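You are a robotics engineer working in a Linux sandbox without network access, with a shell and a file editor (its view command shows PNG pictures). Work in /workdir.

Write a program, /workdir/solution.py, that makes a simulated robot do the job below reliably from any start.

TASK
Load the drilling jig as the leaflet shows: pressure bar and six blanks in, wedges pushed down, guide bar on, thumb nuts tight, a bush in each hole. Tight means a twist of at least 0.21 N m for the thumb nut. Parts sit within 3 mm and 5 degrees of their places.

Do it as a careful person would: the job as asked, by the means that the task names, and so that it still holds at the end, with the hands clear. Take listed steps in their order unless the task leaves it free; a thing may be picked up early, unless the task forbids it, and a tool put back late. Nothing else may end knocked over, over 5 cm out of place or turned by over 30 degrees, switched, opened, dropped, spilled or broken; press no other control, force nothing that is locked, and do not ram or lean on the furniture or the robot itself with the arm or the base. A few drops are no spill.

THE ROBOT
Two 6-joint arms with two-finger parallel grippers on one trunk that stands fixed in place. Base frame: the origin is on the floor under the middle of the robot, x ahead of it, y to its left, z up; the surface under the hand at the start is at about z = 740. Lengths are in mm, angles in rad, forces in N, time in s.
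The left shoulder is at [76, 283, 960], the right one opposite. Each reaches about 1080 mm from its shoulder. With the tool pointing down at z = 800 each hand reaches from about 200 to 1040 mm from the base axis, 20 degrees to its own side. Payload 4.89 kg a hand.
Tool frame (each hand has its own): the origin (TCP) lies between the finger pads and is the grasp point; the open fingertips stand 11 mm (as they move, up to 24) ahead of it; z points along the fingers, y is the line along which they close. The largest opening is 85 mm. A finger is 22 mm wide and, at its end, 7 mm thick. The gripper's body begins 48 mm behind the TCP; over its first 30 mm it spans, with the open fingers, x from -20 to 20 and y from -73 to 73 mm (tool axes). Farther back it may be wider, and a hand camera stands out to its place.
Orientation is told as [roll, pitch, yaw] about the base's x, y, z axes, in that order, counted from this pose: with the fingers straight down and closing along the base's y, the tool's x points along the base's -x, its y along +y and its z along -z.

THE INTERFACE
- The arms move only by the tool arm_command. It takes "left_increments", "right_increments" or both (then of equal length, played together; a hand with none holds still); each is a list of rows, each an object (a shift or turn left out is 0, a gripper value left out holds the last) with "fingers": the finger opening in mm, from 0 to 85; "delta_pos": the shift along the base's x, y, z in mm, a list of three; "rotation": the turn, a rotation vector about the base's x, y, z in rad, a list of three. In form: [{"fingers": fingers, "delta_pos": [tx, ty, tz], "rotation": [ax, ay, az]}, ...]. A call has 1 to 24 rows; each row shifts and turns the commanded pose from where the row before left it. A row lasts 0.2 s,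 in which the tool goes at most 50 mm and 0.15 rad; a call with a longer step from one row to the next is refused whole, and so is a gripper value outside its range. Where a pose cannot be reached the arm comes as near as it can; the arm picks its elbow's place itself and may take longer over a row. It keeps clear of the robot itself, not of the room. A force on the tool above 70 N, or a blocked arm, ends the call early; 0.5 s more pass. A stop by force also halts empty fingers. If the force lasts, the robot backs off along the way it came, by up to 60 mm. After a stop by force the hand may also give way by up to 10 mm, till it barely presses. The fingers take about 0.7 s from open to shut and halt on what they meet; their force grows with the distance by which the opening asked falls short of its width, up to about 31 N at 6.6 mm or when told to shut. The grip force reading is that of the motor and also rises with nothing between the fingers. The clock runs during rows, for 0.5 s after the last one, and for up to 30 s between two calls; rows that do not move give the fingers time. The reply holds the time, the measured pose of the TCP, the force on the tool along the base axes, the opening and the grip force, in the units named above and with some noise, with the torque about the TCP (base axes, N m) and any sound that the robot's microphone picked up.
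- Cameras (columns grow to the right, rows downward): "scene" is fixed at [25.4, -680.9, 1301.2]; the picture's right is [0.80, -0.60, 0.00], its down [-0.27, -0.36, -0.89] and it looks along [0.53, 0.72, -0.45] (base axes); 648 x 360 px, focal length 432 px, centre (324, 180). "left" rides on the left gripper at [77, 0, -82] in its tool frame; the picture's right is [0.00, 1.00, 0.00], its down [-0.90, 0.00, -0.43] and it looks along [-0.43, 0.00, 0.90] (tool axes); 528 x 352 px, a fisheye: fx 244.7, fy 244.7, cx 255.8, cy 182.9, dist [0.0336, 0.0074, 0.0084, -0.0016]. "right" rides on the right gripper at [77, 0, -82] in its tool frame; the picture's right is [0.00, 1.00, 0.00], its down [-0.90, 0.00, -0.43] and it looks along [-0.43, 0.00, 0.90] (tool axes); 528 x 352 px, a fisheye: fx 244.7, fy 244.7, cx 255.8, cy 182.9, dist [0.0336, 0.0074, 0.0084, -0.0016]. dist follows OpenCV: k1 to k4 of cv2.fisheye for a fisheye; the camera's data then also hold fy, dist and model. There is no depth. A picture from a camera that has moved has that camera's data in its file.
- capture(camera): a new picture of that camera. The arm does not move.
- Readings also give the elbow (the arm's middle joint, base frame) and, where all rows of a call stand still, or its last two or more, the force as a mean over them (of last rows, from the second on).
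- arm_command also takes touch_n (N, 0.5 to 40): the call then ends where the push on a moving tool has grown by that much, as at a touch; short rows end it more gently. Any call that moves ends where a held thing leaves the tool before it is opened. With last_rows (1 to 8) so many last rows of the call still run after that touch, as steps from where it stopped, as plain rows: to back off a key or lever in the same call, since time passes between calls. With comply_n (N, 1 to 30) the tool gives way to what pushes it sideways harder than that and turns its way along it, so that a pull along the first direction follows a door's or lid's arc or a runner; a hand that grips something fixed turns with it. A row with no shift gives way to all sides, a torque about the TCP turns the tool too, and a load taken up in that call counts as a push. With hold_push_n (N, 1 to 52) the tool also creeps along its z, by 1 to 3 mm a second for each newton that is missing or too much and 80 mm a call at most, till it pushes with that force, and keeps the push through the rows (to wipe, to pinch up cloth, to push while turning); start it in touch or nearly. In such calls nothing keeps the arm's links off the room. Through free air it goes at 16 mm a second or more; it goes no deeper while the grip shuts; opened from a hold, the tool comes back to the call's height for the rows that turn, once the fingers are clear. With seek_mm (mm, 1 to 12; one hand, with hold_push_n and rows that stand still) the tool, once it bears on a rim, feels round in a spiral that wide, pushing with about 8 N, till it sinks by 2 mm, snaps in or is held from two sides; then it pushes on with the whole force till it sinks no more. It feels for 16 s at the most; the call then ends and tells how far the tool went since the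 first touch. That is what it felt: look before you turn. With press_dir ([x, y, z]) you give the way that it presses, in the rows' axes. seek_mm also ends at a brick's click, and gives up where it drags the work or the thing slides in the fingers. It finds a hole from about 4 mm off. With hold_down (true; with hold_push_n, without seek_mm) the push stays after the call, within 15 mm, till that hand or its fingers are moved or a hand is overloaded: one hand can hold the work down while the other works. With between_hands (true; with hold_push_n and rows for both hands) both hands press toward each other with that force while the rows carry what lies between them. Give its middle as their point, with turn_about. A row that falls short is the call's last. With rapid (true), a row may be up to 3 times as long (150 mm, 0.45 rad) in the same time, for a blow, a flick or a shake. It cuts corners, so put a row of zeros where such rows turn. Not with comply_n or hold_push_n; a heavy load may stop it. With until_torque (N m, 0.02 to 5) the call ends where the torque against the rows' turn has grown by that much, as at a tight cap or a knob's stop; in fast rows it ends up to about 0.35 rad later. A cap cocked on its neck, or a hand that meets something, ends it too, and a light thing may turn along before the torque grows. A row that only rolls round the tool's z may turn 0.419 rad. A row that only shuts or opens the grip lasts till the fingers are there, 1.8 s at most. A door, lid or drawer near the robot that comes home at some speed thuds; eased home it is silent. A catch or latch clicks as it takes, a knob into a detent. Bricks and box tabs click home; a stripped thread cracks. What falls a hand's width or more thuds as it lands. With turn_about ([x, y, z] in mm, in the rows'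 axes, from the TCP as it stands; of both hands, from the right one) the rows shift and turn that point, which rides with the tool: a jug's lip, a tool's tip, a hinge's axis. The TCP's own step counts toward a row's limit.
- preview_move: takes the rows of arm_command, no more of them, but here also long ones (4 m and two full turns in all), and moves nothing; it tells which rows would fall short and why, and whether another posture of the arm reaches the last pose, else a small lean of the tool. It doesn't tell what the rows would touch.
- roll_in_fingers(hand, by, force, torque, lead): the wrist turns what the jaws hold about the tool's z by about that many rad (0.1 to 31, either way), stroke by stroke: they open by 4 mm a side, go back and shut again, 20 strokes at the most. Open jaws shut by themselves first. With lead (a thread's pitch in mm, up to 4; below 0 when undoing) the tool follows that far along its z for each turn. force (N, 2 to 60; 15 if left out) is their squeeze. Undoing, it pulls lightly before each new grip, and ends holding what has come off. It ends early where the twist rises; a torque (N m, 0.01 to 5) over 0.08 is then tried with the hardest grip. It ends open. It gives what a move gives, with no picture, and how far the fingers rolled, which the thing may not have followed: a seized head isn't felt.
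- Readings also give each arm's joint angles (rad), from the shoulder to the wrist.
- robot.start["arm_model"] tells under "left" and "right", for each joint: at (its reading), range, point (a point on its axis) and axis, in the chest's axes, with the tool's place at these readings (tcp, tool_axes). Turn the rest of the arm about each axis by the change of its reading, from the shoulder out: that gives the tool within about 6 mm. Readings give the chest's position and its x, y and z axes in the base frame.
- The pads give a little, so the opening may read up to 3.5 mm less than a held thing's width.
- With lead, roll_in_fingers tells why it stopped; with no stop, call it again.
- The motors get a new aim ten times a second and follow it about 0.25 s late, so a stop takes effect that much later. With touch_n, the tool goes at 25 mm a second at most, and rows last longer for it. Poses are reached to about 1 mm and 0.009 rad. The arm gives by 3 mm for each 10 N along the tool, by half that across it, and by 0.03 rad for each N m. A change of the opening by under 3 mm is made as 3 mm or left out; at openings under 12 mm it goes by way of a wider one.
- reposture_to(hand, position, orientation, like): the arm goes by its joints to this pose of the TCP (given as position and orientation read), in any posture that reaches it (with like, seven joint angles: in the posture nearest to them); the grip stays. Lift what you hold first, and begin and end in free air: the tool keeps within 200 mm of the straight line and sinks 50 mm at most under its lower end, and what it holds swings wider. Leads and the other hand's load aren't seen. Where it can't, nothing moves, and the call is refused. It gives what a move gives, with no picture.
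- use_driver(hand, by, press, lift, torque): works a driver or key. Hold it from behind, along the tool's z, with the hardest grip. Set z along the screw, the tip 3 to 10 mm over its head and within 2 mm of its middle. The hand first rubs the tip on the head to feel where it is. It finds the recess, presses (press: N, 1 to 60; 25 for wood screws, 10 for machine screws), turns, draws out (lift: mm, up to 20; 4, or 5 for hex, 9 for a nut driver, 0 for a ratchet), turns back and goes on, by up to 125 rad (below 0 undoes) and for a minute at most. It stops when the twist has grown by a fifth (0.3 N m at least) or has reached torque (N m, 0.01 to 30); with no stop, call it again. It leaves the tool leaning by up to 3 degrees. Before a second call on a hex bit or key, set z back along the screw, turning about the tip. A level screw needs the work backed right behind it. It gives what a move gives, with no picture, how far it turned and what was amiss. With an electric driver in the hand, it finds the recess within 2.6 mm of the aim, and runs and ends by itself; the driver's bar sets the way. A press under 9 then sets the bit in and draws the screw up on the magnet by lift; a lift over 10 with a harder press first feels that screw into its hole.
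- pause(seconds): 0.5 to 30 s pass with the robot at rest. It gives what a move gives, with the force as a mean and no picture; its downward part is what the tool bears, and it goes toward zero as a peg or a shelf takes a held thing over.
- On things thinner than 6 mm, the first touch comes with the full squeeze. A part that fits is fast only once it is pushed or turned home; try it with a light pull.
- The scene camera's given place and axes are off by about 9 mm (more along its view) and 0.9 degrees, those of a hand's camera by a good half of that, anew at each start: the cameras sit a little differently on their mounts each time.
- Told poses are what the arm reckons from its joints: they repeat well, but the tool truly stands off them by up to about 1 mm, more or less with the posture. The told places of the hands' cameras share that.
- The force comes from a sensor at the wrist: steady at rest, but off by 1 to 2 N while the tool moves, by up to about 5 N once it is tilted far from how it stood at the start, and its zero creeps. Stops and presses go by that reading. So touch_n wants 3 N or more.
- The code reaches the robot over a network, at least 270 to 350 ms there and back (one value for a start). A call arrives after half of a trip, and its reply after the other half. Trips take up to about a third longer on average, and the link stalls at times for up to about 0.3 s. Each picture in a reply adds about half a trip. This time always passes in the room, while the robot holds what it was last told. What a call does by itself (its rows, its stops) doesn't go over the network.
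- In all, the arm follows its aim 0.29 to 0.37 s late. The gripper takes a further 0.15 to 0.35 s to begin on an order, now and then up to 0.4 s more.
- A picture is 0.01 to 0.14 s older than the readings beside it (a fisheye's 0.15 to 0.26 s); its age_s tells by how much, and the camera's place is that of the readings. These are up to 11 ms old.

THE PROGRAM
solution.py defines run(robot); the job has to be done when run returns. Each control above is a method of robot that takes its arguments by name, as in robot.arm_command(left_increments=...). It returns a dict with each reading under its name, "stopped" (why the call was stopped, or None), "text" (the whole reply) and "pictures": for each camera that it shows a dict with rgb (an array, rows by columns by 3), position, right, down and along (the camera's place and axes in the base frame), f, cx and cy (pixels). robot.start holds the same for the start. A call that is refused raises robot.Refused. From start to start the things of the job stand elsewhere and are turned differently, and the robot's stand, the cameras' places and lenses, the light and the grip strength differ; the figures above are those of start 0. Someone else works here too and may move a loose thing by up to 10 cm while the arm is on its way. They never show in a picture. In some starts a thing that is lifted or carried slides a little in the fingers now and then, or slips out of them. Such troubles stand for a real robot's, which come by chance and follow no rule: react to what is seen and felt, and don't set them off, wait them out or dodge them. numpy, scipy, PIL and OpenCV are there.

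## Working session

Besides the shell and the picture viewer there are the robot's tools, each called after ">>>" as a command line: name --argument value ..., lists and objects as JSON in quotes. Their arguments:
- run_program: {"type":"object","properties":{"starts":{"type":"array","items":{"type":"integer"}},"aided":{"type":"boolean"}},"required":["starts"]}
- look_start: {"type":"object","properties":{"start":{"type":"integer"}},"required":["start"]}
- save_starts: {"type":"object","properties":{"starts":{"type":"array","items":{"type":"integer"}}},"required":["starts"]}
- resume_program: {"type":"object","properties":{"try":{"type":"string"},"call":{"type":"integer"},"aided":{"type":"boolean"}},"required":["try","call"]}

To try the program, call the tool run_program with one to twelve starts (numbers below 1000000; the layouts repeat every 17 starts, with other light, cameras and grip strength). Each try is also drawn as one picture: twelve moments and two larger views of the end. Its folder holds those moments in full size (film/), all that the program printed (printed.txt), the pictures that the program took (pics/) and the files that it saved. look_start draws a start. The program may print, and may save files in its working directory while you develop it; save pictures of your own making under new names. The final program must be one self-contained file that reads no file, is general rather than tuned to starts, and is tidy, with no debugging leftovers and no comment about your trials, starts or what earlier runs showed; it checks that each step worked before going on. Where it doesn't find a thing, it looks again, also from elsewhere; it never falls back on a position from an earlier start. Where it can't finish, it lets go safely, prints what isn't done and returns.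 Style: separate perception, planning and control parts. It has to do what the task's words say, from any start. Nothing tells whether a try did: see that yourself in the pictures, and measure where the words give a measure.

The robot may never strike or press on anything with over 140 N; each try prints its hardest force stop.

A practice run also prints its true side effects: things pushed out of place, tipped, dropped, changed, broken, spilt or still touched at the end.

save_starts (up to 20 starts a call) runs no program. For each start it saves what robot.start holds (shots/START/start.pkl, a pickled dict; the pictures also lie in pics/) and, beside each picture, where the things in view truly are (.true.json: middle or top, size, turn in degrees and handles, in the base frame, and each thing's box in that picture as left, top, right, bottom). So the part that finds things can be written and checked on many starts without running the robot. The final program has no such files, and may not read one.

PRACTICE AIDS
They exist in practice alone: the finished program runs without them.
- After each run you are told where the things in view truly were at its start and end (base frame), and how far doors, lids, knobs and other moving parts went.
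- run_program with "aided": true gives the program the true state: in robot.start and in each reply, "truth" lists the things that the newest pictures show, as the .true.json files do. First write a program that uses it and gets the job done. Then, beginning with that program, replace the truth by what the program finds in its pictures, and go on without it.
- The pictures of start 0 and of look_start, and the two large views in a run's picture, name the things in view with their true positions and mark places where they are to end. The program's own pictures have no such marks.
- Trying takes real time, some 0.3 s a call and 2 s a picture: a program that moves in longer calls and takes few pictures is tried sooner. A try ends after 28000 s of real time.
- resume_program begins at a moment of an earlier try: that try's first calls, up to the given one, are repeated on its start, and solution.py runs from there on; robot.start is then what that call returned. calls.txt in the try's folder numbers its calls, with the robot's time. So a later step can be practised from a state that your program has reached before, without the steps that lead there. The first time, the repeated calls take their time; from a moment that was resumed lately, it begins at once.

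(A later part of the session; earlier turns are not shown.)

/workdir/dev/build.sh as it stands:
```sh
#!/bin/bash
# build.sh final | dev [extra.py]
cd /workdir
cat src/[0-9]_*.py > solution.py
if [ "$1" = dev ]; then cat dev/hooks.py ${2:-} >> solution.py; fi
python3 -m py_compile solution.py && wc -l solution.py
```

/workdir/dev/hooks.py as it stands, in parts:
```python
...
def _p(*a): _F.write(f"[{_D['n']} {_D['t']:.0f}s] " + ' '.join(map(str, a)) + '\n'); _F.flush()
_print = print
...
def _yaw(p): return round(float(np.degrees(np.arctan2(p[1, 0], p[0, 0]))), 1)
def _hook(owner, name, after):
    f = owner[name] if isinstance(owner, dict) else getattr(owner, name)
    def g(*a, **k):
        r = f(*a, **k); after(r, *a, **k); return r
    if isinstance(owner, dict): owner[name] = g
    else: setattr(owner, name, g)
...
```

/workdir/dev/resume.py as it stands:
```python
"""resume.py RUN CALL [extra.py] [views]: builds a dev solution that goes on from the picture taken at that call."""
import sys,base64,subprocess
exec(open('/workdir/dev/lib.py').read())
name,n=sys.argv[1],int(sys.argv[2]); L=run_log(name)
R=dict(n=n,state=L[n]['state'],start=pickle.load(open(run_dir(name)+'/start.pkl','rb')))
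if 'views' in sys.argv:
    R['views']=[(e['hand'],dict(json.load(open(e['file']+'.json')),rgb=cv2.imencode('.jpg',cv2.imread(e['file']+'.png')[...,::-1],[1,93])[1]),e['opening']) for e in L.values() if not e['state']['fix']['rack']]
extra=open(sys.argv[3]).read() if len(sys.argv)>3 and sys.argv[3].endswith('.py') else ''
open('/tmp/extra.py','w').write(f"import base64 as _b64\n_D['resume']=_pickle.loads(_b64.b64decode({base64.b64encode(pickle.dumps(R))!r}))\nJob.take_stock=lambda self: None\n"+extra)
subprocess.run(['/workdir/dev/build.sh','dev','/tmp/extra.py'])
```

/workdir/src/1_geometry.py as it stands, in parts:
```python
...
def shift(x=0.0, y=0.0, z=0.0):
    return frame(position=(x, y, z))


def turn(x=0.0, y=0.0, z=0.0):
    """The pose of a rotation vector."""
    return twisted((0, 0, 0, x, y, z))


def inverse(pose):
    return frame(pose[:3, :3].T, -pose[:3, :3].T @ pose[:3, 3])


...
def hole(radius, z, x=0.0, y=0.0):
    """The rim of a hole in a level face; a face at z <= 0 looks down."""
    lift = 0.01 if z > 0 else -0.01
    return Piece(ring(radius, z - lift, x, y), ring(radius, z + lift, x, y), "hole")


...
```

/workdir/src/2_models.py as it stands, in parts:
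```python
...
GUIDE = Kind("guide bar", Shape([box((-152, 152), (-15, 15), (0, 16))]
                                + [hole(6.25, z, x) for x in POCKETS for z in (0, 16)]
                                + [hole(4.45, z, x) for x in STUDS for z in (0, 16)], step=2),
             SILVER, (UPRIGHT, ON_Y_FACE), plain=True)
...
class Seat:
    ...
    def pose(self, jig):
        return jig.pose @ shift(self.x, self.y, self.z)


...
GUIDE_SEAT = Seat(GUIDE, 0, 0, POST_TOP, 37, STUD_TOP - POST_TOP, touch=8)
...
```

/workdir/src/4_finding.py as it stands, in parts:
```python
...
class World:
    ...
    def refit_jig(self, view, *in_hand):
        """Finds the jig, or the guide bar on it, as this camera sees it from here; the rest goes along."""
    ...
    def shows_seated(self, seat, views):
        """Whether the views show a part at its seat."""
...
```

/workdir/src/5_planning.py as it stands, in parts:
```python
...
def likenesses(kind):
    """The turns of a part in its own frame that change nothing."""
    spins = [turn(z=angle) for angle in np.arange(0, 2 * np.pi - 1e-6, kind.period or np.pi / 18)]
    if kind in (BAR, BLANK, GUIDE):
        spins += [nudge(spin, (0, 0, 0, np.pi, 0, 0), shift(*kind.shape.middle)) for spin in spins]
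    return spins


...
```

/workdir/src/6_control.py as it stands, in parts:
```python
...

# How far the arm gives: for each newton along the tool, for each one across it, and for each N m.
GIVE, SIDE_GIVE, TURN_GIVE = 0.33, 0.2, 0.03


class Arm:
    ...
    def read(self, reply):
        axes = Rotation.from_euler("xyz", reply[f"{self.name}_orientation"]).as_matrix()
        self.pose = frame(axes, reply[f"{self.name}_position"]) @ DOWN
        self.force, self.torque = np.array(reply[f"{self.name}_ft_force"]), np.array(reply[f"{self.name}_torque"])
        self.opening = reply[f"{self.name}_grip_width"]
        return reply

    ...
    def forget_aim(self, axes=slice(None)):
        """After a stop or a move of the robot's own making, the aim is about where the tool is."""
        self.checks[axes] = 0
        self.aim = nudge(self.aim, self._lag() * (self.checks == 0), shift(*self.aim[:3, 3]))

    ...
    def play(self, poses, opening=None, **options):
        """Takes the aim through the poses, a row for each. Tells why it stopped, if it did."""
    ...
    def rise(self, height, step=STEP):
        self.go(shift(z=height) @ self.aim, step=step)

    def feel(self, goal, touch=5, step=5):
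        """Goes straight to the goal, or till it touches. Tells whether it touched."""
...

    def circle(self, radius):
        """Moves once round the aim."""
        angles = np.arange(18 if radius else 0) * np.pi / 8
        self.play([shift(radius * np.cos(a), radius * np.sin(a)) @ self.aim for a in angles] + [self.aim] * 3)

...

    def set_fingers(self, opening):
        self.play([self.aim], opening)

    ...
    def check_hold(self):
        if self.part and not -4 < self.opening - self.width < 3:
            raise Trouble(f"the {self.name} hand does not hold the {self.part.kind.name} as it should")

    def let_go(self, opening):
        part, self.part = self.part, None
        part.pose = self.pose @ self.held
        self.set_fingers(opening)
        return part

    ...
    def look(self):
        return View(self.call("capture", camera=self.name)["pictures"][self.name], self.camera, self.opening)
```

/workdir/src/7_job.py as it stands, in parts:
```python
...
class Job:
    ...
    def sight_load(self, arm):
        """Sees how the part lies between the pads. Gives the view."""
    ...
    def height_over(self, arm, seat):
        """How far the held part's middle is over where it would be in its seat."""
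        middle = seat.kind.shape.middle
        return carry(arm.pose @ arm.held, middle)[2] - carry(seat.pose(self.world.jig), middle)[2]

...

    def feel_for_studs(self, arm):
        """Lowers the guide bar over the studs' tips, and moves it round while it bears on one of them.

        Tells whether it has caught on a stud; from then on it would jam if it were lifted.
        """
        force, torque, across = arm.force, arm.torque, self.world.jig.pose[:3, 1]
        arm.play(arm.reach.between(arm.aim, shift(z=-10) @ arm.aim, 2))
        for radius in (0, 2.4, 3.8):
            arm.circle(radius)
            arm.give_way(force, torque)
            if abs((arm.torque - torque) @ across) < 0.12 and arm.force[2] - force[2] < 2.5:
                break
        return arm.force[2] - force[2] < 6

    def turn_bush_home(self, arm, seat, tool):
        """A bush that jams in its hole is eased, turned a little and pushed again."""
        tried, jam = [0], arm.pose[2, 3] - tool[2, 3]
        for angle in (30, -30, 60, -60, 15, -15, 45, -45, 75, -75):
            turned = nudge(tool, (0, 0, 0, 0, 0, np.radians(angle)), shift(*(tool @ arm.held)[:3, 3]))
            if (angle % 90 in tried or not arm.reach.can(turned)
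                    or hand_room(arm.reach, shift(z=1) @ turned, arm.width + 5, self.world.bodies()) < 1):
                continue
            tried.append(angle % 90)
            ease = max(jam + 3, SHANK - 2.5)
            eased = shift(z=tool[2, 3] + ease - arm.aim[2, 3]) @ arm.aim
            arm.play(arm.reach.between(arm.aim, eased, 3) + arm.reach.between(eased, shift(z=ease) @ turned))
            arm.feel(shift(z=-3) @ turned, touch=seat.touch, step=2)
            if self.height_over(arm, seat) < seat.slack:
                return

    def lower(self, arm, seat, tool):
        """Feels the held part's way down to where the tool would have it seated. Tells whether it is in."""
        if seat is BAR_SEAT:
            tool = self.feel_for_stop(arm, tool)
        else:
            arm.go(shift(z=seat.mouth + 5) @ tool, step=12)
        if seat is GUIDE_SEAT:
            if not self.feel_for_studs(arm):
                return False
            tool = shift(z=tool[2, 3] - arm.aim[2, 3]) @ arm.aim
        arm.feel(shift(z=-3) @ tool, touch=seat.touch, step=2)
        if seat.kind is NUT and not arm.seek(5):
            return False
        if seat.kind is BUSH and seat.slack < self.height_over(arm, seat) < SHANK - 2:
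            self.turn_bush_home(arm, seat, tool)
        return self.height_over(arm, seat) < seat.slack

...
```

```bash
cd /workdir; for r in 025_start39 032_start45 032_start53 032_start56 032_start41 032_start46; do echo "== $r"; grep -n -A32 "PLAN guide bar 0" runs/$r/log.txt | head -42 | cut -c1-210; done
```

```text
== 025_start39
93:[210 556s] PLAN guide bar 0 right seat from [ 673.  -248.5  748. ] cost 1.4 0.3 0.4 yaw 2>90 slant 0>0 open 44 40
94-[213 566s]    fit1 guide bar 0.96 d[0.1 0.6 0. ] r[0.  0.  0.1] err[1.1 1.1 0. ] tilt0
95-[215 571s]    feel False rest[-0.3 -0.3 -0.3] rot[ 0.2  0.  -0. ] F[ 0.1 -0.4 -0.4] w43.9
96-[219 581s]    held guide bar 0.85 w29.9 F[ 0.3 -0.2 -3.4]  err[-0.7  0.6  0.3] tilt0
97-[219 581s]    jig 0.37 [688.4 -30.4 740.1] -90.2
98-[221 587s]    feel True rest[-0.2  1.1 15.1] rot[ 0.8 -0.1 -0.2] F[ 0.7  1.1 -3.7] w29.9
99-[222 589s]    ! arm_command stopped in row 7 (right hand): the held thing left the tool; the commanded pose is now the measured one []
100-[222 589s] PRINT trouble: the right arm did not arrive: stopped in row 7 (right hand): the held thing left the tool; the commanded pose is now the measured one
101-[230 605s] found guide bar 
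102-[248 642s] found guide bar 
103-[266 687s] found guide bar 
104-[284 733s] found guide bar 
105-[284 733s] PRINT trouble: no guide bar is to be found
106-[302 773s] found guide bar 
107-[320 820s] found guide bar 
108-[338 865s] found guide bar 
109-[338 865s] PRINT trouble: no guide bar is to be found
110-[356 905s] found guide bar 
111-[374 951s] found guide bar 
112-[392 996s] found guide bar 
113-[392 996s] PRINT trouble: no guide bar is to be found
114-[410 1036s] found guide bar 
115-[428 1081s] found guide bar 
116-[446 1127s] found guide bar 
117-[446 1127s] PRINT trouble: no guide bar is to be found
118-[448 1138s] PRINT not done: guide bar in place, thumb nut in place, thumb nut in place, bush in place, bush in place, bush in place, bush in place, bush in place, bush in place, last look
119-[448 1138s] PRINT end; cpu 160 seated 9
== 032_start45
93:[206 529s] PLAN guide bar 0 right seat from [ 678.6 -189.9  748. ] cost 1.4 0.4 0.4 yaw -0>90 slant 0>0 open 44 40
94-[209 536s]    fit1 guide bar 0.96 d[ 0.1 -0.7  0. ] r[0.  0.  0.1] err[ 0.6 -0.6  0. ] tilt0
95-[211 544s]    feel False rest[ 0.1  0.5 -0.6] rot[-0.2 -0.1  0.2] F[ 1.6 -0.4  0.7] w44.5
96-[215 553s]    held guide bar 0.85 w30.0 F[ 0.8  0.1 -1.9] T[-15.  13.   1.]  err[ 0.3 -0.1  0.1] tilt0
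97-[215 553s]    jig 0.42 [688.8  19.4 739.7] -89.9
98-[220 563s]    gave [689.7  20.  900.1] -90.1 F[-0.4 -0.8  3.2] T[38. -2. -2.]
99-[223 571s]    gave [689.4  19.5 899.6] -90.3 F[0.  1.3 0.8] T[5. 0. 1.]
100-[224 573s]    feel True rest[ 0.5  0.8 15.8] rot[0.8 0.1 0.1] F[ 2.   0.  -0.7] w30.0
101-[225 575s]    ! arm_command stopped in row 6 (right hand): the held thing left the tool; the commanded pose is now the measured one []
102-[225 575s] PRINT trouble: the right arm did not arrive: stopped in row 6 (right hand): the held thing left the tool; the commanded pose is now the measured one
103-[233 590s] found guide bar 
104-[250 621s] found guide bar 0.41[746.  29.]z0
105-[250 621s]    foreign False [746.5  29.1 755. ]
106-[250 621s] PRINT trouble: there is no room to grip the guide bar
107-[250 621s] PRINT trouble: there is no room to grip the guide bar
108-[250 621s] PRINT trouble: there is no room to grip the guide bar
109-[250 621s] PRINT trouble: there is no room to grip the guide bar
110-[252 634s] PRINT not done: guide bar in place, thumb nut in place, thumb nut in place, bush in place, bush in place, bush in place, bush in place, bush in place, bush in place, last look
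111-[252 634s] PRINT end; cpu 97 seated 9
== 032_start53
93:[204 502s] PLAN guide bar 0 right seat from [ 627.4 -287.5  748. ] cost 0.0 0.1 0.4 yaw -2>90 slant 0>0 open 44 40
94-[207 510s]    fit1 guide bar 0.97 d[-0.2  0.1  0. ] r[0. 0. 0.] err[-0.8 -0.4  0. ] tilt0
95-[209 515s]    feel False rest[0.5 0.1 0.3] rot[-0.2  0.   0.1] F[-0.1 -0.2  0.5] w44.4
96-[213 525s]    held guide bar 0.86 w30.0 F[ 0.3 -0.1 -2.7] T[ 2.  6. -3.]  err[-0.7 -1.1  0.6] tilt0
97-[213 525s]    jig 0.35 [736.9 -80.5 739.7] -90.0
98-[218 534s]    gave [737.6 -80.5 899.9] -89.8 F[0.3 0.4 0.7] T[-6.  0. -4.]
99-[219 537s]    feel True rest[ 0.3 -0.2  3.3] rot[ 0.2 -0.2  0.2] F[-0.7  0.2 -1.7] w30.0
100-[222 541s]    fit1 guide bar 0.95 d[0.3 0.3 0.2] r[ 0.  -0.   0.1] err[-0.6 -1.1  0.3] tilt0
101-[222 541s]    fit1 guide bar 0.95 d[-0.   0.  -0.1] r[0.  0.4 0. ] err[-0.6 -1.   0.2] tilt0
102-[222 541s] PLAN thumb nut -135.1 right seat from [ 857.2 -412.9  750. ] cost 0.0 0.1 0.2 yaw 6>0 slant 0>0 open 43.7 39.7
103-[224 546s]    fit1 thumb nut 0.74 d[0.3 0.8 0. ] r[0.  0.  2.6] 
104-[226 551s]    feel False rest[ 0.6 -0.4  0.6] rot[-0.1  0.2 -0. ] F[-0.3  0.2  0.6] w43.6
105-[230 561s]    held thumb nut 0.42 w29.6 F[0.  0.2 0.2] T[-2.  2. -3.]  
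106-[230 561s]    fit1 guide bar 0.61 d[0.4 0.2 0.4] r[ 0.  -0.   0.1] err[-0.1 -0.9  0.7] tilt0
107-[232 565s]    feel True rest[ 0.7 -0.6 12.1] rot[-0.3 -0.2 -0. ] F[ 0.1 -0.6  0.3] w29.6
108-[233 570s]    ! arm_command stopped in row 3 (right hand): it sank and bears again, or is held from two sides; the commanded pose is now the measured one ['the right tool went since the first touch: [-0.6, 
109-[233 570s]    seek True [737.7  53.8 904. ] F[1.3 0.6 0.8]
110-[234 638s]    ! roll_in_fingers None ['fingers rolled: 17.977', 'strokes: 7']
111-[234 638s]    screw False z901.1 F[ 0.1 -0.2  0.6] w44.8
112-[235 703s]    ! roll_in_fingers None ['fingers rolled: 15.708', 'strokes: 6']
113-[235 703s]    screw False z898.3 F[-0.2  0.   0.2] w44.8
114-[236 739s]    ! roll_in_fingers the twist at the wrist rose to the torque asked for ['fingers rolled: 4.102', 'strokes: 4']
115-[236 739s]    screw True z896.6 F[-0.4 -0.6  0. ] w44.4
116-[238 742s]    fit1 guide bar 0.74 d[ 0.1 -0.  -0.3] r[-0.   0.  -0.1] err[-0.  -0.9  0.4] tilt0
117-[238 742s]    fit1 thumb nut 0.66 d[ 0.1 -0.7  0.3] r[ -0.    0.1 -19.4] 
118-[238 742s] PLAN thumb nut 135.1 right seat from [ 701.1 -530.9  750. ] cost 0.0 0.1 0.2 yaw -12>0 slant 0>0 open 43.7 39.7
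119-[240 748s]    fit1 thumb nut 0.76 d[0.2 0.8 0. ] r[ 0.   0.  -2.1] 
120-[242 753s]    feel False rest[-0.3 -0.1  0.7] rot[-0.2  0.2  0.2] F[ 0.  -0.3  1.1] w44.4
121-[246 762s]    held thumb nut 0.61 w29.6 F[ 0.3 -0.1  0.1] T[ 3.  6. -3.]  
122-[246 762s]    fit1 guide bar 0.81 d[0.  0.2 0.3] r[-0.  0. -0.] err[-0.  -0.8  0.7] tilt0
123-[248 766s]    feel True rest[-0.5 -0.9 10. ] rot[0.1 0.  0. ] F[-0.1 -0.9  1.4] w29.6
124-[249 771s]    ! arm_command stopped in row 3 (right hand): it sank and bears again, or is held from two sides; the commanded pose is now the measured one ['the right tool went since the first touch: [-0.1, 
125-[249 771s]    seek True [ 737.8 -215.7  903.8] F[ 0.6 -0.3  1. ]
== 032_start56
116:[241 592s] PLAN guide bar 0 right seat from [ 673.7 -249.   748. ] cost 1.4 0.3 0.4 yaw 2>90 slant 0>0 open 44 40
117-[244 600s]    fit1 guide bar 0.08 d[-0.4  0.2  0. ] r[0.  0.  1.2] err[  6.3 -29.9   0. ] tilt0
118-[250 613s] found guide bar 0.87[ 668. -219.]z1
119-[250 613s]    foreign False [ 668.4 -219.2  748. ]
120-[250 613s] PLAN guide bar  right drag from [ 668.4 -219.2  748. ] cost 0.0 0.1 0.1 yaw 3>3 slant 0>0 open 44 44
121-[252 622s]    fit1 guide bar 0.95 d[0.3 0.2 0. ] r[ 0.  0. -0.] err[ 1.8 -0.   0. ] tilt0
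122-[254 627s]    feel False rest[-0.4 -0.2  0. ] rot[0. 0. 0.] F[0.1 0.4 0.7] w44.9
123-[256 631s]    feel False rest[-0.1 -0.3 -0.8] rot[-0.   0.1  0. ] F[-0.5  0.7  0.4] w30.0
124:[258 635s] PLAN guide bar 0 right seat from [ 643.1 -234.3  747. ] cost 0.0 0.3 0.4 yaw 3>90 slant 0>0 open 44 40
125-[261 640s]    fit1 guide bar 0.94 d[ 0.7 -0.2  0. ] r[-0.  -0.   0.1] err[ 1.8 -0.5 -1. ] tilt0
126-[263 646s]    feel False rest[ 0.1 -0.1 -0.4] rot[-0.   0.  -0.1] F[-0.5  0.8  1. ] w43.6
127-[267 655s]    held guide bar 0.86 w30.0 F[ 0.3  0.5 -3. ] T[-6.  5.  3.]  err[ 0.4 -0.1 -0.7] tilt0
128-[267 655s]    jig 0.55 [690.2 -30.4 740.3] -90.1
129-[272 664s]    gave [690.6 -29.8 905.5] -90.2 F[ 1.7  0.  12. ] T[-11.   2.   0.]
130-[275 672s]    gave [689.1 -29.8 899.5] -90.0 F[ 0.2  1.4 -0.3] T[-18.   5.   2.]
131-[278 681s]    gave [689.  -29.7 900.1] -90.0 F[-0.7  0.4  0.1] T[1. 4. 3.]
132-[279 684s]    feel False rest[-0.1  0.1  1.7] rot[-0.2 -0.2  0. ] F[-0.7  0.1  2.4] w30.0
133-[282 688s]    fit1 guide bar 0.94 d[-1.2 -0.5  0. ] r[-0.  -0.   0.1] err[0.4 0.1 0.7] tilt0
134-[282 688s]    fit1 guide bar 0.95 d[ 0.   0.  -0.1] r[0.1 0.1 0. ] err[0.4 0.1 0.7] tilt0
135-[282 688s] PLAN thumb nut -135.1 right seat from [488.   32.4 750. ] cost 0.0 0.1 0.2 yaw 16>45 slant 0>0 open 43.7 39.7
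136-[284 693s]    fit1 thumb nut 0.66 d[0.5 0.3 0. ] r[ 0.   0.  -0.3] err[ 1.5 -0.3  0. ] tilt0
137-[286 698s]    feel False rest[ 0.1  0.5 -1.1] rot[ 0.   0.1 -0. ] F[0.3 0.7 0.6] w43.6
138-[290 707s]    held thumb nut 0.43 w29.2 F[-0.2  0.6  0.6] T[-6. -2.  3.] SLID d[ 0.   0.  -4.7] r[0. 0. 0.] 
139-[290 707s]    fit1 guide bar 0.65 d[ 0.5 -0.1  0. ] r[-0. -0.  0.] err[0.9 0.1 0.8] tilt0
140-[292 711s]    feel True rest[-0.9  1.1 10.7] rot[ 0.   0.1 -0.1] F[-5.4  3.   1.9] w29.2
141-[293 717s]    ! arm_command stopped in row 3 (right hand): it sank and bears again, or is held from two sides; the commanded pose is now the measured one ['the right tool went since the first touch: [-0.1, 
142-[293 717s]    seek True [688.9 105.4 904.4] F[-1.1  0.   0.6]
143-[294 783s]    ! roll_in_fingers None ['fingers rolled: 18.675', 'strokes: 7']
144-[294 783s]    screw False z901.8 F[0.2 0.7 0.4] w44.5
145-[295 846s]    ! roll_in_fingers None ['fingers rolled: 15.708', 'strokes: 6']
146-[295 846s]    screw False z898.6 F[-0.3  0.8  0. ] w44.5
147-[296 881s]    ! roll_in_fingers the twist at the wrist rose to the torque asked for ['fingers rolled: 3.159', 'strokes: 4']
148-[296 881s]    screw True z898.2 F[-0.5  0.7  0. ] w44.5
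149-[298 884s]    fit1 guide bar 0.72 d[ 0.2 -0.1 -0.1] r[-0. -0.  0.] err[ 1.  -0.1  0.7] tilt0
150-[298 884s]    fit1 thumb nut 0.57 d[-0.8  0.5  0.4] r[  0.   -0.  -12.1] 
151-[298 884s] PLAN thumb nut 135.1 right seat from [ 772.3 -441.3  750. ] cost 0.0 0.1 0.2 yaw -3>-0 slant 0>0 open 43.7 39.7
152-[300 890s]    fit1 thumb nut 0.78 d[ 0.1 -0.1  0. ] r[ 0.   0.  -0.4] err[  84.4 -546.4 -156. ] tilt0
153-[302 894s]    feel False rest[ 0.2  0.4 -0.4] rot[ 0.1 -0.3 -0.1] F[0.4 1.2 0.2] w44.5
154-[306 904s]    held thumb nut 0.57 w29.6 F[0.3 0.7 0.5] T[-8.  4.  0.]  err[   1.5 -271.    23.5] tilt0
155-[306 904s]    fit1 guide bar 0.81 d[-0.6 -0.2  0.7] r[ 0.  0. -0.] err[ 0.5 -0.3  1.3] tilt0
156-[308 908s]    feel True rest[-0.   0.7  9.7] rot[0.1 0.1 0.2] F[ 0.6  1.2 -0.3] w29.6
== 032_start41
98:[217 547s] PLAN guide bar 0 right seat from [ 622.8 -232.6  748. ] cost 0.0 0.4 0.4 yaw -11>90 slant 0>0 open 44 40
99-[220 555s]    fit1 guide bar 0.98 d[-0.4  0.3  0. ] r[0.  0.  0.1] err[-0.6 -0.3  0. ] tilt0
100-[222 560s]    feel False rest[-0.2 -0.4  0.3] rot[-0.3 -0.2  0.1] F[0.7 0.9 0.4] w44.4
101-[226 570s]    held guide bar 0.87 w29.9 F[ 0.9  0.6 -3.4] T[-7. 14. -3.]  err[-1.  -0.4 -0.7] tilt1
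102-[226 570s]    jig 0.46 [687.7 -30.8 739.8] -90.0
103-[231 579s]    gave [688.3 -30.8 900. ] -90.0 F[ 0.1 -0.2  0.7] T[0. 3. 0.]
104-[232 582s]    feel False rest[ 0.6 -0.   2.5] rot[ 0.4  0.1 -0. ] F[-0.3 -0.7  3.2] w29.9
105-[235 587s]    fit1 guide bar 0.95 d[ 0.5 -0.5 -0.2] r[ 0. -0.  0.] err[-0.6 -1.   0. ] tilt0
106-[235 587s]    fit1 guide bar 0.95 d[-0.   0.  -0.1] r[-0.1  0.2  0. ] err[-0.6 -1.  -0.1] tilt0
107-[235 587s] PLAN thumb nut -135.1 right seat from [ 815.  -315.4  750. ] cost 0.0 0.1 0.2 yaw 6>-0 slant 0>0 open 43.7 39.7
108-[237 592s]    fit1 thumb nut 0.76 d[0.1 0.4 0. ] r[0.  0.  2.7] 
109-[239 597s]    feel False rest[ 0.8 -0.3 -0.3] rot[0.  0.  0.1] F[1.2 0.6 0.4] w43.5
110-[243 607s]    held thumb nut 0.43 w29.6 F[1.3 0.4 0. ] T[-4. 21.  0.]  
111-[243 607s]    fit1 guide bar 0.72 d[ 0.2 -0.1  0.3] r[ 0.  -0.   0.1] err[-0.5 -1.2  0.3] tilt0
112-[245 611s]    feel True rest[-0.6  0.7 10.8] rot[ 0.2 -0.1  0.1] F[0.9 4.3 0.3] w29.6
113-[246 616s]    ! arm_command stopped in row 3 (right hand): it sank and bears again, or is held from two sides; the commanded pose is now the measured one ['the right tool went since the first touch: [0.0, 0
114-[246 616s]    seek True [687.9 104.8 903.9] F[1.1 1.7 0.8]
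115-[247 682s]    ! roll_in_fingers None ['fingers rolled: 17.802', 'strokes: 7']
116-[247 682s]    screw False z901.4 F[ 1.   0.6 -0.1] w44.4
117-[248 746s]    ! roll_in_fingers None ['fingers rolled: 15.708', 'strokes: 6']
118-[248 746s]    screw False z898.4 F[ 1.   1.2 -0.1] w44.7
119-[249 782s]    ! roll_in_fingers the twist at the wrist rose to the torque asked for ['fingers rolled: 4.014', 'strokes: 4']
120-[249 782s]    screw True z897.6 F[ 1.1  1.1 -0.1] w44.4
121-[251 785s]    fit1 guide bar 0.84 d[-0.2  0.  -0.3] r[-0.   0.  -0.1] err[-0.6 -1.2 -0. ] tilt0
122-[251 785s]    fit1 thumb nut 0.76 d[-0.7  0.2  0.4] r[-0.  -0.  -7.2] 
123-[251 785s] PLAN thumb nut 135.1 right seat from [ 740.8 -426.9  750. ] cost 0.0 0.1 0.2 yaw -46>-45 slant 0>0 open 43.7 39.7
124-[253 791s]    fit1 thumb nut 0.77 d[-0.2  0.8  0. ] r[ 0.   0.  -1.2] 
125-[255 796s]    feel False rest[ 0.1  0.1 -0.3] rot[ 0.2 -0.2 -0.2] F[ 1.3  1.1 -0.2] w44.4
126-[259 804s]    held thumb nut 0.56 w29.6 F[0.7 0.8 0.2] T[-9. 13. -2.]  
127-[259 804s]    fit1 guide bar 0.87 d[0.3 0.3 0.2] r[ 0. -0.  0.] err[-0.3 -0.9  0.2] tilt0
128-[261 808s]    feel True rest[-0.1  0.3 11. ] rot[0.1 0.1 0. ] F[ 1.1  0.8 -0.4] w29.6
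129-[262 814s]    ! arm_command stopped in row 3 (right hand): it sank and bears again, or is held from two sides; the commanded pose is now the measured one ['the right tool went since the first touch: [-0.8, 
130-[262 814s]    seek True [ 687.8 -165.4  904.3] F[1.4 1.3 0.3]
== 032_start46
93:[205 541s] PLAN guide bar 0 right seat from [ 457.1 -220.7  748. ] cost 0.0 0.1 0.4 yaw -0>90 slant 0>0 open 44 40
94-[208 549s]    fit1 guide bar 0.97 d[-0.3 -0.   0. ] r[ 0.  0. -0.] err[-0.2  0.3  0. ] tilt0
95-[210 554s]    feel False rest[ 0.3 -0.2  0.4] rot[0.  0.3 0.2] F[-0.7  0.2 -0.3] w44.0
96-[214 564s]    held guide bar 0.84 w30.0 F[-0.2  0.6 -3.1] T[-11.  -4.   1.]  err[-0.6  0.3 -0.7] tilt0
97-[214 564s]    jig 0.35 [688.1 -30.  740.2] -90.0
98-[219 574s]    gave [688.6 -30.6 899.6] -90.1 F[-0.4  0.2 -0.1] T[ 3. -4. -1.]
99-[220 577s]    feel True rest[ 0.1 -0.4  2.8] rot[-0.2 -0.2 -0.2] F[-1.1  0.3 -1.9] w30.0
100-[223 582s]    fit1 guide bar 0.94 d[-0.5 -0.3 -0.2] r[-0.   0.  -0.1] err[-0.1  0.7  0.4] tilt0
101-[223 582s]    fit1 guide bar 0.94 d[ 0.   0.  -0.1] r[ 0.   0.2 -0. ] err[-0.1  0.8  0.3] tilt0
102-[223 582s] PLAN thumb nut -135.1 right seat from [565.4  -8.4 750. ] cost 0.0 0.1 0.2 yaw 24>45 slant 0>0 open 43.7 39.7
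103-[225 587s]    fit1 thumb nut 0.77 d[-0.3  0.3  0. ] r[0. 0. 1.] 
104-[227 592s]    feel False rest[ 0.5 -0.1  0.5] rot[-0.2 -0.2  0.1] F[-1.1 -0.1 -0.8] w43.7
105-[231 600s]    held thumb nut 0.51 w29.7 F[-0.5  0.3  0.3] T[-6. -8.  2.]  
106-[231 600s]    fit1 guide bar 0.72 d[ 0.3 -0.1 -0. ] r[-0.  0. -0.] err[0.2 0.6 0.4] tilt0
107-[233 605s]    feel True rest[-0.4  0.6 10.9] rot[0.2 0.1 0.1] F[ 0.2  0.3 -0.3] w29.7
108-[234 622s]    ! arm_command None ['the right tool went since the first touch: [-0.1, -0.1, -1.3]']
109-[234 622s]    seek False [687.8 105.4 902.9] F[-8.3 -5.4  7.8]
110-[236 624s]    held thumb nut 0.45 w29.7 F[-0.7  0.   0. ] T[ -1. -12.  -1.]  
111-[236 624s]    fit1 guide bar 0.61 d[ 0.1  0.1 -0. ] r[-0.  0. -0.] err[0.3 0.7 0.4] tilt0
112-[238 629s]    feel True rest[-0.6  0.1 12.1] rot[-0.1  0.2  0.1] F[-0.5 -0.5  1.6] w29.7
113-[239 635s]    ! arm_command stopped in row 3 (right hand): it sank and bears again, or is held from two sides; the commanded pose is now the measured one ['the right tool went since the first touch: [-0.4, 
114-[239 635s]    seek True [687.8 105.2 902.7] F[0.7 1.4 0.9]
115-[240 705s]    ! roll_in_fingers None ['fingers rolled: 18.675', 'strokes: 7']
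116-[240 705s]    screw False z900.7 F[-0.6 -0.4 -0.3] w44.5
117-[241 771s]    ! roll_in_fingers None ['fingers rolled: 15.708', 'strokes: 6']
118-[241 771s]    screw False z898.4 F[-0.1 -0.6 -0.5] w44.5
119-[242 806s]    ! roll_in_fingers the twist at the wrist rose to the torque asked for ['fingers rolled: 3.159', 'strokes: 4']
120-[242 806s]    screw True z897.0 F[-0.3  0.4 -0.4] w44.5
121-[244 809s]    fit1 guide bar 0.72 d[ 0.1  0.  -0.2] r[ 0. -0.  0.] err[0.3 0.7 0.2] tilt0
122-[244 809s]    fit1 thumb nut 0.58 d[-0.9  0.5  0.3] r[  0.1  -0.  -12.8] 
123-[244 809s] PLAN thumb nut 135.1 right seat from [ 804.5 -313.   750. ] cost 0.0 0.2 0.2 yaw 16>-0 slant 0>0 open 43.7 39.7
124-[246 814s]    fit1 thumb nut 0.72 d[-0.2  0.4  0. ] r[ 0.   0.  -1.4] 
125-[248 819s]    feel False rest[-0.4  0.2 -0.3] rot[ 0.3 -0.1  0.2] F[-0.6  0.1  0.2] w44.5
```

```bash
cd /workdir; cat src/1_geometry.py | head -120; cat src/3_views.py
```

```text
"""Load the drilling jig: pressure bar, blanks, wedges, guide bar, thumb nuts and bushes.

Sections: geometry, the things of the job, perception, planning, control, the job.
Lengths are in mm, angles in rad, forces in N; a pose is a 4 x 4 matrix in the base frame.
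"""
import itertools
from collections import namedtuple
from dataclasses import dataclass, field, replace
from functools import cached_property, lru_cache, partial

import cv2
import numpy as np
from scipy.spatial.transform import Rotation


class Trouble(Exception):
    """A step did not work."""


# ======================================================================================
# Geometry
# ======================================================================================

def frame(axes=np.eye(3), position=(0, 0, 0)):
    pose = np.eye(4)
    pose[:3, :3], pose[:3, 3] = axes, position
    return pose


def shift(x=0.0, y=0.0, z=0.0):
    return frame(position=(x, y, z))


def turn(x=0.0, y=0.0, z=0.0):
    """The pose of a rotation vector."""
    return twisted((0, 0, 0, x, y, z))


def inverse(pose):
    return frame(pose[:3, :3].T, -pose[:3, :3].T @ pose[:3, 3])


def carry(pose, points):
    return np.asarray(points, float) @ pose[:3, :3].T + pose[:3, 3]


def rotation_vector(axes):
    return Rotation.from_matrix(axes).as_rotvec()


def twisted(twist):
    """The pose of a shift (twist[:3]) and a rotation vector (twist[3:])."""
    return frame(cv2.Rodrigues(np.array(twist[3:], float))[0], twist[:3])


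def nudge(pose, twist, about):
    """The pose shifted and turned by a twist, in and about the frame `about`."""
    return about @ twisted(twist) @ inverse(about) @ pose


def unit(vectors):
    return vectors / (np.linalg.norm(vectors, axis=-1, keepdims=True) + 1e-12)


def angle_between(a, b):
    return float(np.arccos(np.clip(unit(np.asarray(a, float)) @ unit(np.asarray(b, float)), -1, 1)))


def wrap(angle):
    return (angle + np.pi) % (2 * np.pi) - np.pi


# A convex piece spans two rings of corners. Its style tells which edges show: all of them
# ("flat"), the rims and the outline ("round"), or only the upper rim ("hole").
Piece = namedtuple("Piece", "low high style", defaults=["flat"])


def rectangle(xs, ys, z):
    (x0, x1), (y0, y1) = sorted(xs), sorted(ys)
    return np.array([[x0, y0, z], [x1, y0, z], [x1, y1, z], [x0, y1, z]], float)


def ring(radius, z, x=0.0, y=0.0, corners=24):
    angles = (np.arange(corners) + 0.5) * 2 * np.pi / corners
    return np.c_[x + radius * np.cos(angles), y + radius * np.sin(angles), np.full(corners, z)]


def box(xs, ys, zs):
    return Piece(rectangle(xs, ys, zs[0]), rectangle(xs, ys, zs[1]))


def drum(radius, zs, x=0.0, y=0.0):
    return Piece(ring(radius, zs[0], x, y), ring(radius, zs[1], x, y), "round")


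def hole(radius, z, x=0.0, y=0.0):
    """The rim of a hole in a level face; a face at z <= 0 looks down."""
    lift = 0.01 if z > 0 else -0.01
    return Piece(ring(radius, z - lift, x, y), ring(radius, z + lift, x, y), "hole")


def _spread(start, end, step):
    """Fractions that put points about `step` apart between two points."""
    count = max(1, int(round(np.linalg.norm(end - start) / step)))
    return (np.arange(count)[:, None] + 0.5) / count


def _plane(corners, inside):
    middle = corners.mean(0)
    normal = unit(np.cross(corners - middle, np.roll(corners, -1, 0) - middle).sum(0))
    normal *= np.sign(normal @ (middle - inside))
    return np.r_[normal, normal @ middle]


class Shape:
    """A solid of convex pieces, with points spread along its edges and over its faces."""

    def __init__(self, pieces, step=1.5):
        self.pieces, self.step = pieces, step
        self.solids = [piece for piece in pieces if piece.style != "hole"]


# ======================================================================================
# Perception: pictures, and shapes fitted to their edges
# ======================================================================================

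SCATTER = np.vstack([np.zeros(12), np.random.default_rng(0).normal(size=(1500, 12))])


def told_pose(picture):
    axes = np.array([picture["right"], picture["down"], picture["along"]]).T
    return frame(Rotation.from_matrix(axes).as_matrix(), picture["position"])


def sample(image, pixels, interpolation=cv2.INTER_LINEAR):
    pixels = pixels.astype(np.float32)
    return cv2.remap(image, pixels[..., 0], pixels[..., 1], interpolation)


def level_grid(area, pitch, height):
    xs, ys = np.meshgrid(*(np.arange(low, high, pitch) for low, high in area))
    return np.dstack([xs, ys, np.full(xs.shape, height)])


def edge_field(image, floor):
    """Edges as vectors of the doubled angle: about 1 long where the slope is well over `floor`."""
    across, down = (np.atleast_3d(cv2.Scharr(image, cv2.CV_32F, *order)) / 32 for order in ((1, 0), (0, 1)))
    xx, yy, xy = ((a * b).mean(2) for a, b in ((across, across), (down, down), (across, down)))
    return np.dstack([xx - yy, 2 * xy]) / (xx + yy + floor ** 2)[..., None]


def doubled(normals):
    x, y = normals[..., 0], normals[..., 1]
    return np.stack([x * x - y * y, 2 * x * y], -1)


class Camera:
    """A hand's camera: where it is told to sit on the tool, and how far it truly sits off that."""

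    def __init__(self, picture, tool):
        self.mount = inverse(tool) @ told_pose(picture)
        self.error = np.eye(4)
        self.calibrated = False
        self.bench_tint = None


class View:
    """One picture of a hand's fisheye camera."""

    def __init__(self, picture, camera, opening):
        self.camera, self.opening, self.told = camera, opening, told_pose(picture)
        self.tool = self.told @ inverse(camera.mount)
        self.focal = np.array([picture["f"], picture["fy"]])
        self.centre = np.array([picture["cx"], picture["cy"]]) - 0.5
        self.bend = np.r_[1, picture["dist"]][::-1]
        self.rgb = picture["rgb"]
        self.image = cv2.GaussianBlur(self.rgb.astype(np.float32) / 255, (0, 0), 0.7)
        self.light, self.colours = self.image ** 2.2, {}
        self.mask_hand()

    @property
    def pose(self):
        return self.told @ self.camera.error

    def pixels(self, points):
        """Where points of the camera's frame show."""
        off_axis = np.hypot(points[..., 0], points[..., 1]) + 1e-9
        angle = np.minimum(np.arctan2(off_axis, points[..., 2]), 1.6)
        reach = angle * np.polyval(self.bend, angle ** 2) / off_axis
        return points[..., :2] * reach[..., None] * self.focal + self.centre

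    def project(self, points):
        return self.pixels(carry(inverse(self.pose), points))

    def silhouette(self, shape, pose):
        """The pixels that a shape covers."""
        mask, relative = np.zeros(self.rgb.shape[:2], np.uint8), inverse(self.pose) @ pose
        for low, high, _ in shape.solids:
            points = carry(relative, np.linspace(low, high, 5).reshape(-1, 3))
            cv2.fillConvexPoly(mask, cv2.convexHull(np.rint(self.pixels(points)).astype(np.int32)), 1)
        return mask

    def mask_hand(self):
        """Marks the pixels that show the room, not the hand or the lens's rim."""
        hand = self.silhouette(fingers(round(self.opening)), self.tool)
        margin = 5 if self.camera.calibrated else 20
        rows, columns = np.indices(hand.shape)
        clear = ((cv2.distanceTransform(1 - hand, cv2.DIST_L2, 3) > margin)
                 & (np.hypot(columns - self.centre[0], rows - self.centre[1]) < 255))
        self.clear = np.pad(clear[4:-4, 4:-4], 4).astype(np.uint8)

    def shows(self, pixels):
        columns, rows = np.clip(np.rint(pixels), 0, np.array(self.clear.shape[::-1]) - 1).astype(int).T
        return self.clear[rows, columns] > 0

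    @cached_property
    def grain(self):
        """The slope that grain and texture give in this picture."""
        slope = np.hypot(*np.gradient(self.image.mean(2)))
        return max(float(np.median(slope[self.clear > 0])), 0.002)

    @cached_property
    def edges(self):
        return edge_field(self.image, 3 * self.grain)

    @cached_property
    def tints(self):
        """Redness, blueness and brightness of each pixel, as logarithms over those of the bench."""
        red, green, blue = np.moveaxis(np.log(self.image + 0.03), 2, 0)
        tints = np.dstack([red - green, blue - green, (red + green + blue) / 3])
        spots = self.project(level_grid(BENCH, 10, TABLE).reshape(-1, 3))
        seen = sample(tints, spots[None, self.shows(spots)])[0]
        if self.camera.bench_tint is None:
            self.camera.bench_tint = np.median(seen[:, :2], axis=0)
        bench = seen[np.argsort(np.linalg.norm(seen[:, :2] - self.camera.bench_tint, axis=1))[:len(seen) // 4 + 1]]
        return (tints - np.r_[self.camera.bench_tint, np.median(bench[:, 2])]).astype(np.float32)

    def coloured(self, colour):
        """How surely each pixel has this colour."""
        if colour not in self.colours:
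            low, high = np.array(colour, np.float32).T
            inside = np.minimum(self.tints - low, high - self.tints) / np.float32((0.08, 0.08, 0.15))
            self.colours[colour] = np.clip(inside.min(2) + 0.5, 0, 1)
        return self.colours[colour]

    def unhidden(self, shape, relative, points, others):
        """Which points of a shape, posed relative to the camera, the picture shows."""
        in_camera = carry(relative, points)
        seen = self.shows(self.pixels(in_camera))
        for blocker, pose in [(shape, relative)] + [(body.shape, inverse(self.pose) @ body.pose) for body in others]:
            back = inverse(pose)
            seen[seen] = ~blocker.hides(carry(back, in_camera[seen]), back[:3, 3])
        return seen

    def outline(self, shape, relative, others):
        """The edge points of a shape that show, their normals in the picture, and their weights."""
        points, directions, face_a, face_b, smooth = shape.edges
        eye = inverse(relative)[:3, 3]
        front_a, front_b = (face[:, :3] @ eye > face[:, 3] for face in (face_a, face_b))
        chosen = np.flatnonzero(np.where(smooth, front_a ^ front_b, front_a | front_b))
        chosen = chosen[self.unhidden(shape, relative, points[chosen], others)]
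        points = points[chosen]
        steps = (self.pixels(carry(relative, points + shape.step * directions[chosen]))
                 - self.pixels(carry(relative, points)))
        return points, unit(steps[:, ::-1] * (-1, 1)), np.minimum(np.linalg.norm(steps, axis=1) / 3, 1)

    def surface(self, shape, relative, others):
        """Some points of a shape's faces that show, more of them where these face the camera."""
        points, normals = shape.skin
        facing = (unit(inverse(relative)[:3, 3] - points) * normals).sum(1)
        points = points[facing > np.linspace(0.1, 1, 7)[np.arange(len(points)) % 7]]
        points = points[::1 + len(points) // 120]
        return points[self.unhidden(shape, relative, points, others)]

    def nearest_edges(self, pixels, normals, reach):
        """How far along its normal each pixel's nearest clear edge lies, and how clear that is."""
        offsets = np.arange(-reach - 1, reach + 1.01, 0.5)
        along = normals[:, None, ::-1] * (1, -1)
        lines = pixels[:, None] + normals[:, None] * offsets[:, None]
        profiles = sum(sample(self.light, lines + side * along, cv2.INTER_CUBIC) for side in (-1, 0, 1)) / 3
        slopes = np.linalg.norm(profiles[:, 2:] - profiles[:, :-2], axis=2) / np.sqrt(3)
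        before, slope, after, offsets = slopes[:, :-2], slopes[:, 1:-1], slopes[:, 2:], offsets[2:-2]
        tone = np.maximum(profiles[:, 2:-2].mean(2), 0.02) ** 0.55
        clarity = np.minimum(slope / (2.2 * tone * 8 * self.grain), 1)
        merit = (slope >= before) * (slope > after) * (clarity > 0.2) * clarity
        best = np.arange(len(pixels)), (merit * np.exp(-(offsets / reach) ** 2)).argmax(1)
        fraction = (before - after)[best] / np.minimum((before - 2 * slope + after)[best], -1e-9)
        return offsets[best[1]] + 0.25 * np.clip(fraction, -1, 1), merit[best]


class EdgeFit:
    """Fits a thing to the edges of some views.

    `relative(values, view)` gives its pose in the view's camera; `doubt` tells how far from zero
    each of the values may be expected to lie; `others` are the bodies that may hide it.
    """

    def __init__(self, kind, views, relative, doubt, others=()):
        self.kind, self.shape, self.views, self.relative, self.others = kind, kind.shape, views, relative, others
        self.doubt = np.array(doubt, float)
        self.steps = np.diag(self.doubt)[self.doubt > 0]
        self.state = np.zeros(len(self.steps))

    @property
    def values(self):
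        return self.state @ self.steps

    def _outlines(self):
        for view in self.views:
            points, normals, weights = view.outline(self.shape, self.relative(self.values, view), self.others)
            if len(points) > 3:
                yield view, points, normals, weights

    def _motion(self, view, points):
        """Where the points show, and how that changes with the state."""
        places = [view.pixels(carry(self.relative(self.values + 1e-3 * step, view), points))
                  for step in [0, *self.steps]]
        return places[0], (np.stack(places[1:], -1) - places[0][..., None]) * 1e3

    def _colour_shares(self, tries):
        """How much of the surface has the thing's colour, for each of these changes of the state."""
        shares = [np.zeros((len(tries), 1))]
        for view in self.views:
            points = view.surface(self.shape, self.relative(self.values, view), self.others)
            if len(points):
                pixels, motion = self._motion(view, points)
                shares.append(sample(view.coloured(self.kind.colour), pixels + np.moveaxis(motion @ tries.T, -1, 0)))
        return np.hstack(shares).mean(1)

    def search(self, spread=1.0):
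        """Goes to the state, of many scattered about, that agrees best with edges and colour."""
        tries = SCATTER[:, :len(self.state)] * spread
        score, total = np.zeros(len(tries)), 1e-9
        for view, points, normals, weights in self._outlines():
            few = slice(None, None, 1 + len(points) // 150)
            pixels, motion = self._motion(view, points[few])
            blur = np.clip(0.12 * spread * np.linalg.norm(motion, axis=(1, 2)).mean(), 0.5, 4)
            field = sample(cv2.GaussianBlur(view.edges, (0, 0), blur), pixels + np.moveaxis(motion @ tries.T, -1, 0))
            score += (field * doubled(normals[few])).sum(2) @ weights[few] * few.step
            total += weights.sum()
        score /= total
        if self.kind.plain:
            score += 0.6 * self._colour_shares(tries)
        self.state += tries[np.argmax(score - 0.004 * ((self.state + tries) ** 2).sum(1))]
        return self

    def refine(self, reaches=(3, 2, 1.5)):
        """Draws the outline onto the nearest edges, looking less far each time."""
        for reach in reaches:
            rows = []
            for view, points, normals, weights in self._outlines():
                pixels, motion = self._motion(view, points)
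                offsets, clarity = view.nearest_edges(pixels, normals, reach)
                rows.append(((motion * normals[..., None]).sum(1), offsets, weights * clarity))
            if not rows:
                break
            slopes, offsets, weights = (np.concatenate(column) for column in zip(*rows))
            change = np.zeros(len(self.state))
            for _ in range(4):
                weighted = slopes.T * weights / (1 + ((offsets - slopes @ change) / (0.25 * reach)) ** 2)
                change = np.linalg.solve(weighted @ slopes + np.eye(len(change)), weighted @ offsets - self.state)
            self.state += change
        return self

    def support(self):
        """How well the views bear out the fit, from 0 to 1."""
        agreement, total = 0.0, 2.0
        for view, points, normals, weights in self._outlines():
            pixels = view.pixels(carry(self.relative(self.values, view), points))
            agreement += (sample(view.edges, pixels[None])[0] * doubled(normals)).sum(1) @ weights
            total += weights.sum()
        share = self._colour_shares(np.zeros((1, len(self.state))))[0] if self.kind.plain else 1
        return float(agreement / total * min(0.3 + 1.4 * share, 1))
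```

```bash
cd /workdir; python3 - <<'E'
import re
p='src/6_control.py'; s=open(p).read()
a=s.index('    def circle(self, radius):'); b=s.index('    def set_fingers')
s=s[:a]+'''    def rub(self, one, other, force):
        """Goes once round the ellipse with these half axes, pushing down all the while."""
        angles = np.arange(17) * np.pi / 8
        loop = [shift(*one * np.cos(angle) + other * np.sin(angle)) @ self.aim for angle in angles]
        self.play([self.aim] * 2 + loop + [self.aim] * 3, hold_push_n=force)
        self.forget_aim([2])
        self.check_hold()

'''+s[b:]
s=s.replace('''# How far the arm gives: for each newton along the tool, for each one across it, and for each N m.
GIVE, SIDE_GIVE, TURN_GIVE = 0.33, 0.2, 0.03
''','''GIVE = 0.33  # how far the arm gives for each newton along the tool
''')
s=s.replace('''        self.force, self.torque = np.array(reply[f"{self.name}_ft_force"]), np.array(reply[f"{self.name}_torque"])
        self.opening = reply[f"{self.name}_grip_width"]
''','''        self.force, self.opening = np.array(reply[f"{self.name}_ft_force"]), reply[f"{self.name}_grip_width"]
''')
open(p,'w').write(s)
p='src/7_job.py'; s=open(p).read()
a=s.index('    def feel_for_studs'); b=s.index('    def turn_bush_home')
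s=s[:a]+'''    def rub_onto_studs(self, arm):
        """A guide bar that bears on a stud's tip is rubbed about on that till the stud goes into its hole."""
        along, across = self.world.jig.pose[:3, :2].T
        for sway in (2, 2.5, 3.5, 5, 6.5):
            if self.height_over(arm, GUIDE_SEAT) < GUIDE_SEAT.slack:
                return
            arm.rub(2 * along, sway * across, 10)

'''+s[b:]
s=s.replace('''        if seat is GUIDE_SEAT:
            if not self.feel_for_studs(arm):
                return False
            tool = shift(z=tool[2, 3] - arm.aim[2, 3]) @ arm.aim
        arm.feel(shift(z=-3) @ tool, touch=seat.touch, step=2)
''','''        arm.feel(shift(z=-3) @ tool, touch=seat.touch, step=2)
        if seat is GUIDE_SEAT:
            self.rub_onto_studs(arm)
''')
open(p,'w').write(s)
p='dev/hooks.py'; s=open(p).read()
s=re.sub(r"_hook\(Arm, 'give_way'.*\n", "_hook(Arm, 'rub', lambda r, arm, *a: _p(f'   rub {(arm.pose @ arm.held)[:3, 3]} {_yaw(arm.pose)} F{arm.force} T{arm.torque * 100}'))\ndef _read(r, arm, reply): arm.torque = np.array(reply[f'{arm.name}_torque'])\n_hook(Arm, 'read', _read)\n", s)
open(p,'w').write(s)
E
cat > dev/ex33.py <<'E'
def _exp(self):
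    arm, w, seat = self.right, self.world, GUIDE_SEAT
    like = max(likenesses(GUIDE), key=lambda l: np.trace((inverse(seat.pose(w.jig) @ l) @ arm.pose @ arm.held)[:3, :3]))
    w.refit_jig(self.sight_load(arm), arm.part)
    dx, ya, yb = OFF
    tool = seat.pose(w.jig) @ shift(dx, (ya + yb) / 2) @ turn(z=(yb - ya) / 270) @ like @ inverse(arm.held)
    _p('---', OFF, 'grip at', (inverse(seat.pose(w.jig)) @ tool)[:3, 3])
    ok = self.lower(arm, seat, tool)
    _p('lower', ok, self.height_over(arm, seat))
    part = arm.let_go(40); part.pose = seat.pose(w.jig); w.seated[seat] = part; arm.rise(50, step=12)
    _p('sits', w.shows_seated(seat, [arm.look()]))
    _print(open('log.txt').read())
Job.steps = lambda self: [('exp', partial(_exp, self))]
Job.recover = lambda self: None
Job.withdraw = lambda self: None
ATTEMPTS = 1
E
cat > dev/g.sh <<'E'
#!/bin/bash
cd /workdir; (cat dev/ex33.py; echo "OFF=($1)") > /tmp/e.py; python3 dev/resume.py 025_start39 219 /tmp/e.py
E
chmod +x dev/g.sh; dev/g.sh 0,-1,3.5
```

```text
1794 solution.py
```

>>> resume_program --try "runs/025_start39" --call 219 --aided true

```text
start 39: the program ran to its end; ended at 613 s after 10 calls; force stops 0; side effects: none; picture: runs/033_start39/film.png
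truly, at the start (base frame, mm): pressure bar middle [409.0, -104.0, 765.0], turned 174.0 degrees; guide bar middle [672.0, -249.0, 748.0], turned 2.0 degrees; slat blank middle [625.0, 289.0, 806.0], turned -117.0 degrees; slat blank middle [668.0, 267.0, 806.0], turned -117.0 degrees; slat blank middle [710.0, 245.0, 806.0], turned -117.0 degrees; slat blank middle [753.0, 223.0, 806.0], turned -117.0 degrees; slat blank middle [685.0, 195.0, 806.0], turned -117.0 degrees; slat blank middle [727.0, 173.0, 806.0], turned -117.0 degrees; clamping wedge middle [599.0, 239.0, 786.0], turned -117.0 degrees; clamping wedge middle [642.0, 217.0, 786.0], turned -117.0 degrees; drill bush middle [807.0, -91.0, 753.0], turned 173.0 degrees; drill bush middle [671.0, -413.0, 753.0], turned -92.0 degrees; drill bush middle [459.0, -234.0, 753.0], turned 174.0 degrees; drill bush middle [567.0, -125.0, 753.0], turned 55.0 degrees; drill bush middle [758.0, -182.0, 753.0], turned 86.0 degrees; drill bush middle [786.0, 65.0, 753.0], turned -56.0 degrees
truly, at the end (base frame, mm): pressure bar middle [667.0, -31.0, 785.0], turned -90.0 degrees; guide bar middle [689.0, -31.0, 888.0], turned 90.0 degrees; slat blank middle [688.0, 21.0, 820.0], turned -90.0 degrees; slat blank middle [688.0, 55.0, 820.0], turned -90.0 degrees; slat blank middle [688.0, -13.0, 820.0], turned -90.0 degrees; slat blank middle [688.0, -115.0, 820.0], turned -90.0 degrees; slat blank middle [688.0, -47.0, 820.0], turned -90.0 degrees; slat blank middle [688.0, -81.0, 820.0], turned -90.0 degrees; clamping wedge middle [653.0, -81.0, 806.0], turned -90.0 degrees; clamping wedge middle [653.0, 20.0, 806.0], turned -90.0 degrees; drill bush middle [807.0, -91.0, 753.0], turned 173.0 degrees; drill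 bush middle [671.0, -413.0, 753.0], turned -92.0 degrees; drill bush middle [459.0, -234.0, 753.0], turned 174.0 degrees; drill bush middle [567.0, -125.0, 753.0], turned 55.0 degrees; drill bush middle [758.0, -182.0, 753.0], turned 86.0 degrees; drill bush middle [786.0, 65.0, 753.0], turned -56.0 degrees
[220 0s]    held guide bar 0.86 w29.9 F[ 0.5 -0.1 -3.7] T[-12.   7.   1.]  err[-0.4  0.5 -0.8] tilt0
[220 0s]    jig 0.35 [688.6 -30.6 740.1] -90.1
[220 0s] --- (0, -1, 3.5) grip at [34.3  1.8 26. ]
[222 586s]    feel True rest[-0.6  0.5 28.9] rot[-0.1 -0.1 -0.1] F[ 0.   0.3 -1.8] w29.9
[223 591s]    rub [689.2 -28.9 897.5] -89.2 F[-3.4  2.7  6.9] T[ 3. 10.  1.]
[224 597s]    rub [689.8 -28.9 897.4] -89.0 F[-0.3  4.4  6.6] T[-1. 10. 12.]
[225 602s]    rub [687.9 -29.6 884.9] -89.7 F[-4.6  1.5  0.6] T[ 23.   5. -27.]
[226 608s]    rub [688.3 -29.9 880.2] -89.7 F[-5.5 -0.4  8.1] T[ 21.  46. -12.]
[226 608s] lower True -0.21278202202495322
[229 612s]    fit1 guide bar 0.94 d[-0.9  0.5 -0.3] r[0.  0.2 0.2] err[-0.9  0.9  0.2] tilt0
[229 612s] sits True

229 end; cpu 0 seated 10
```

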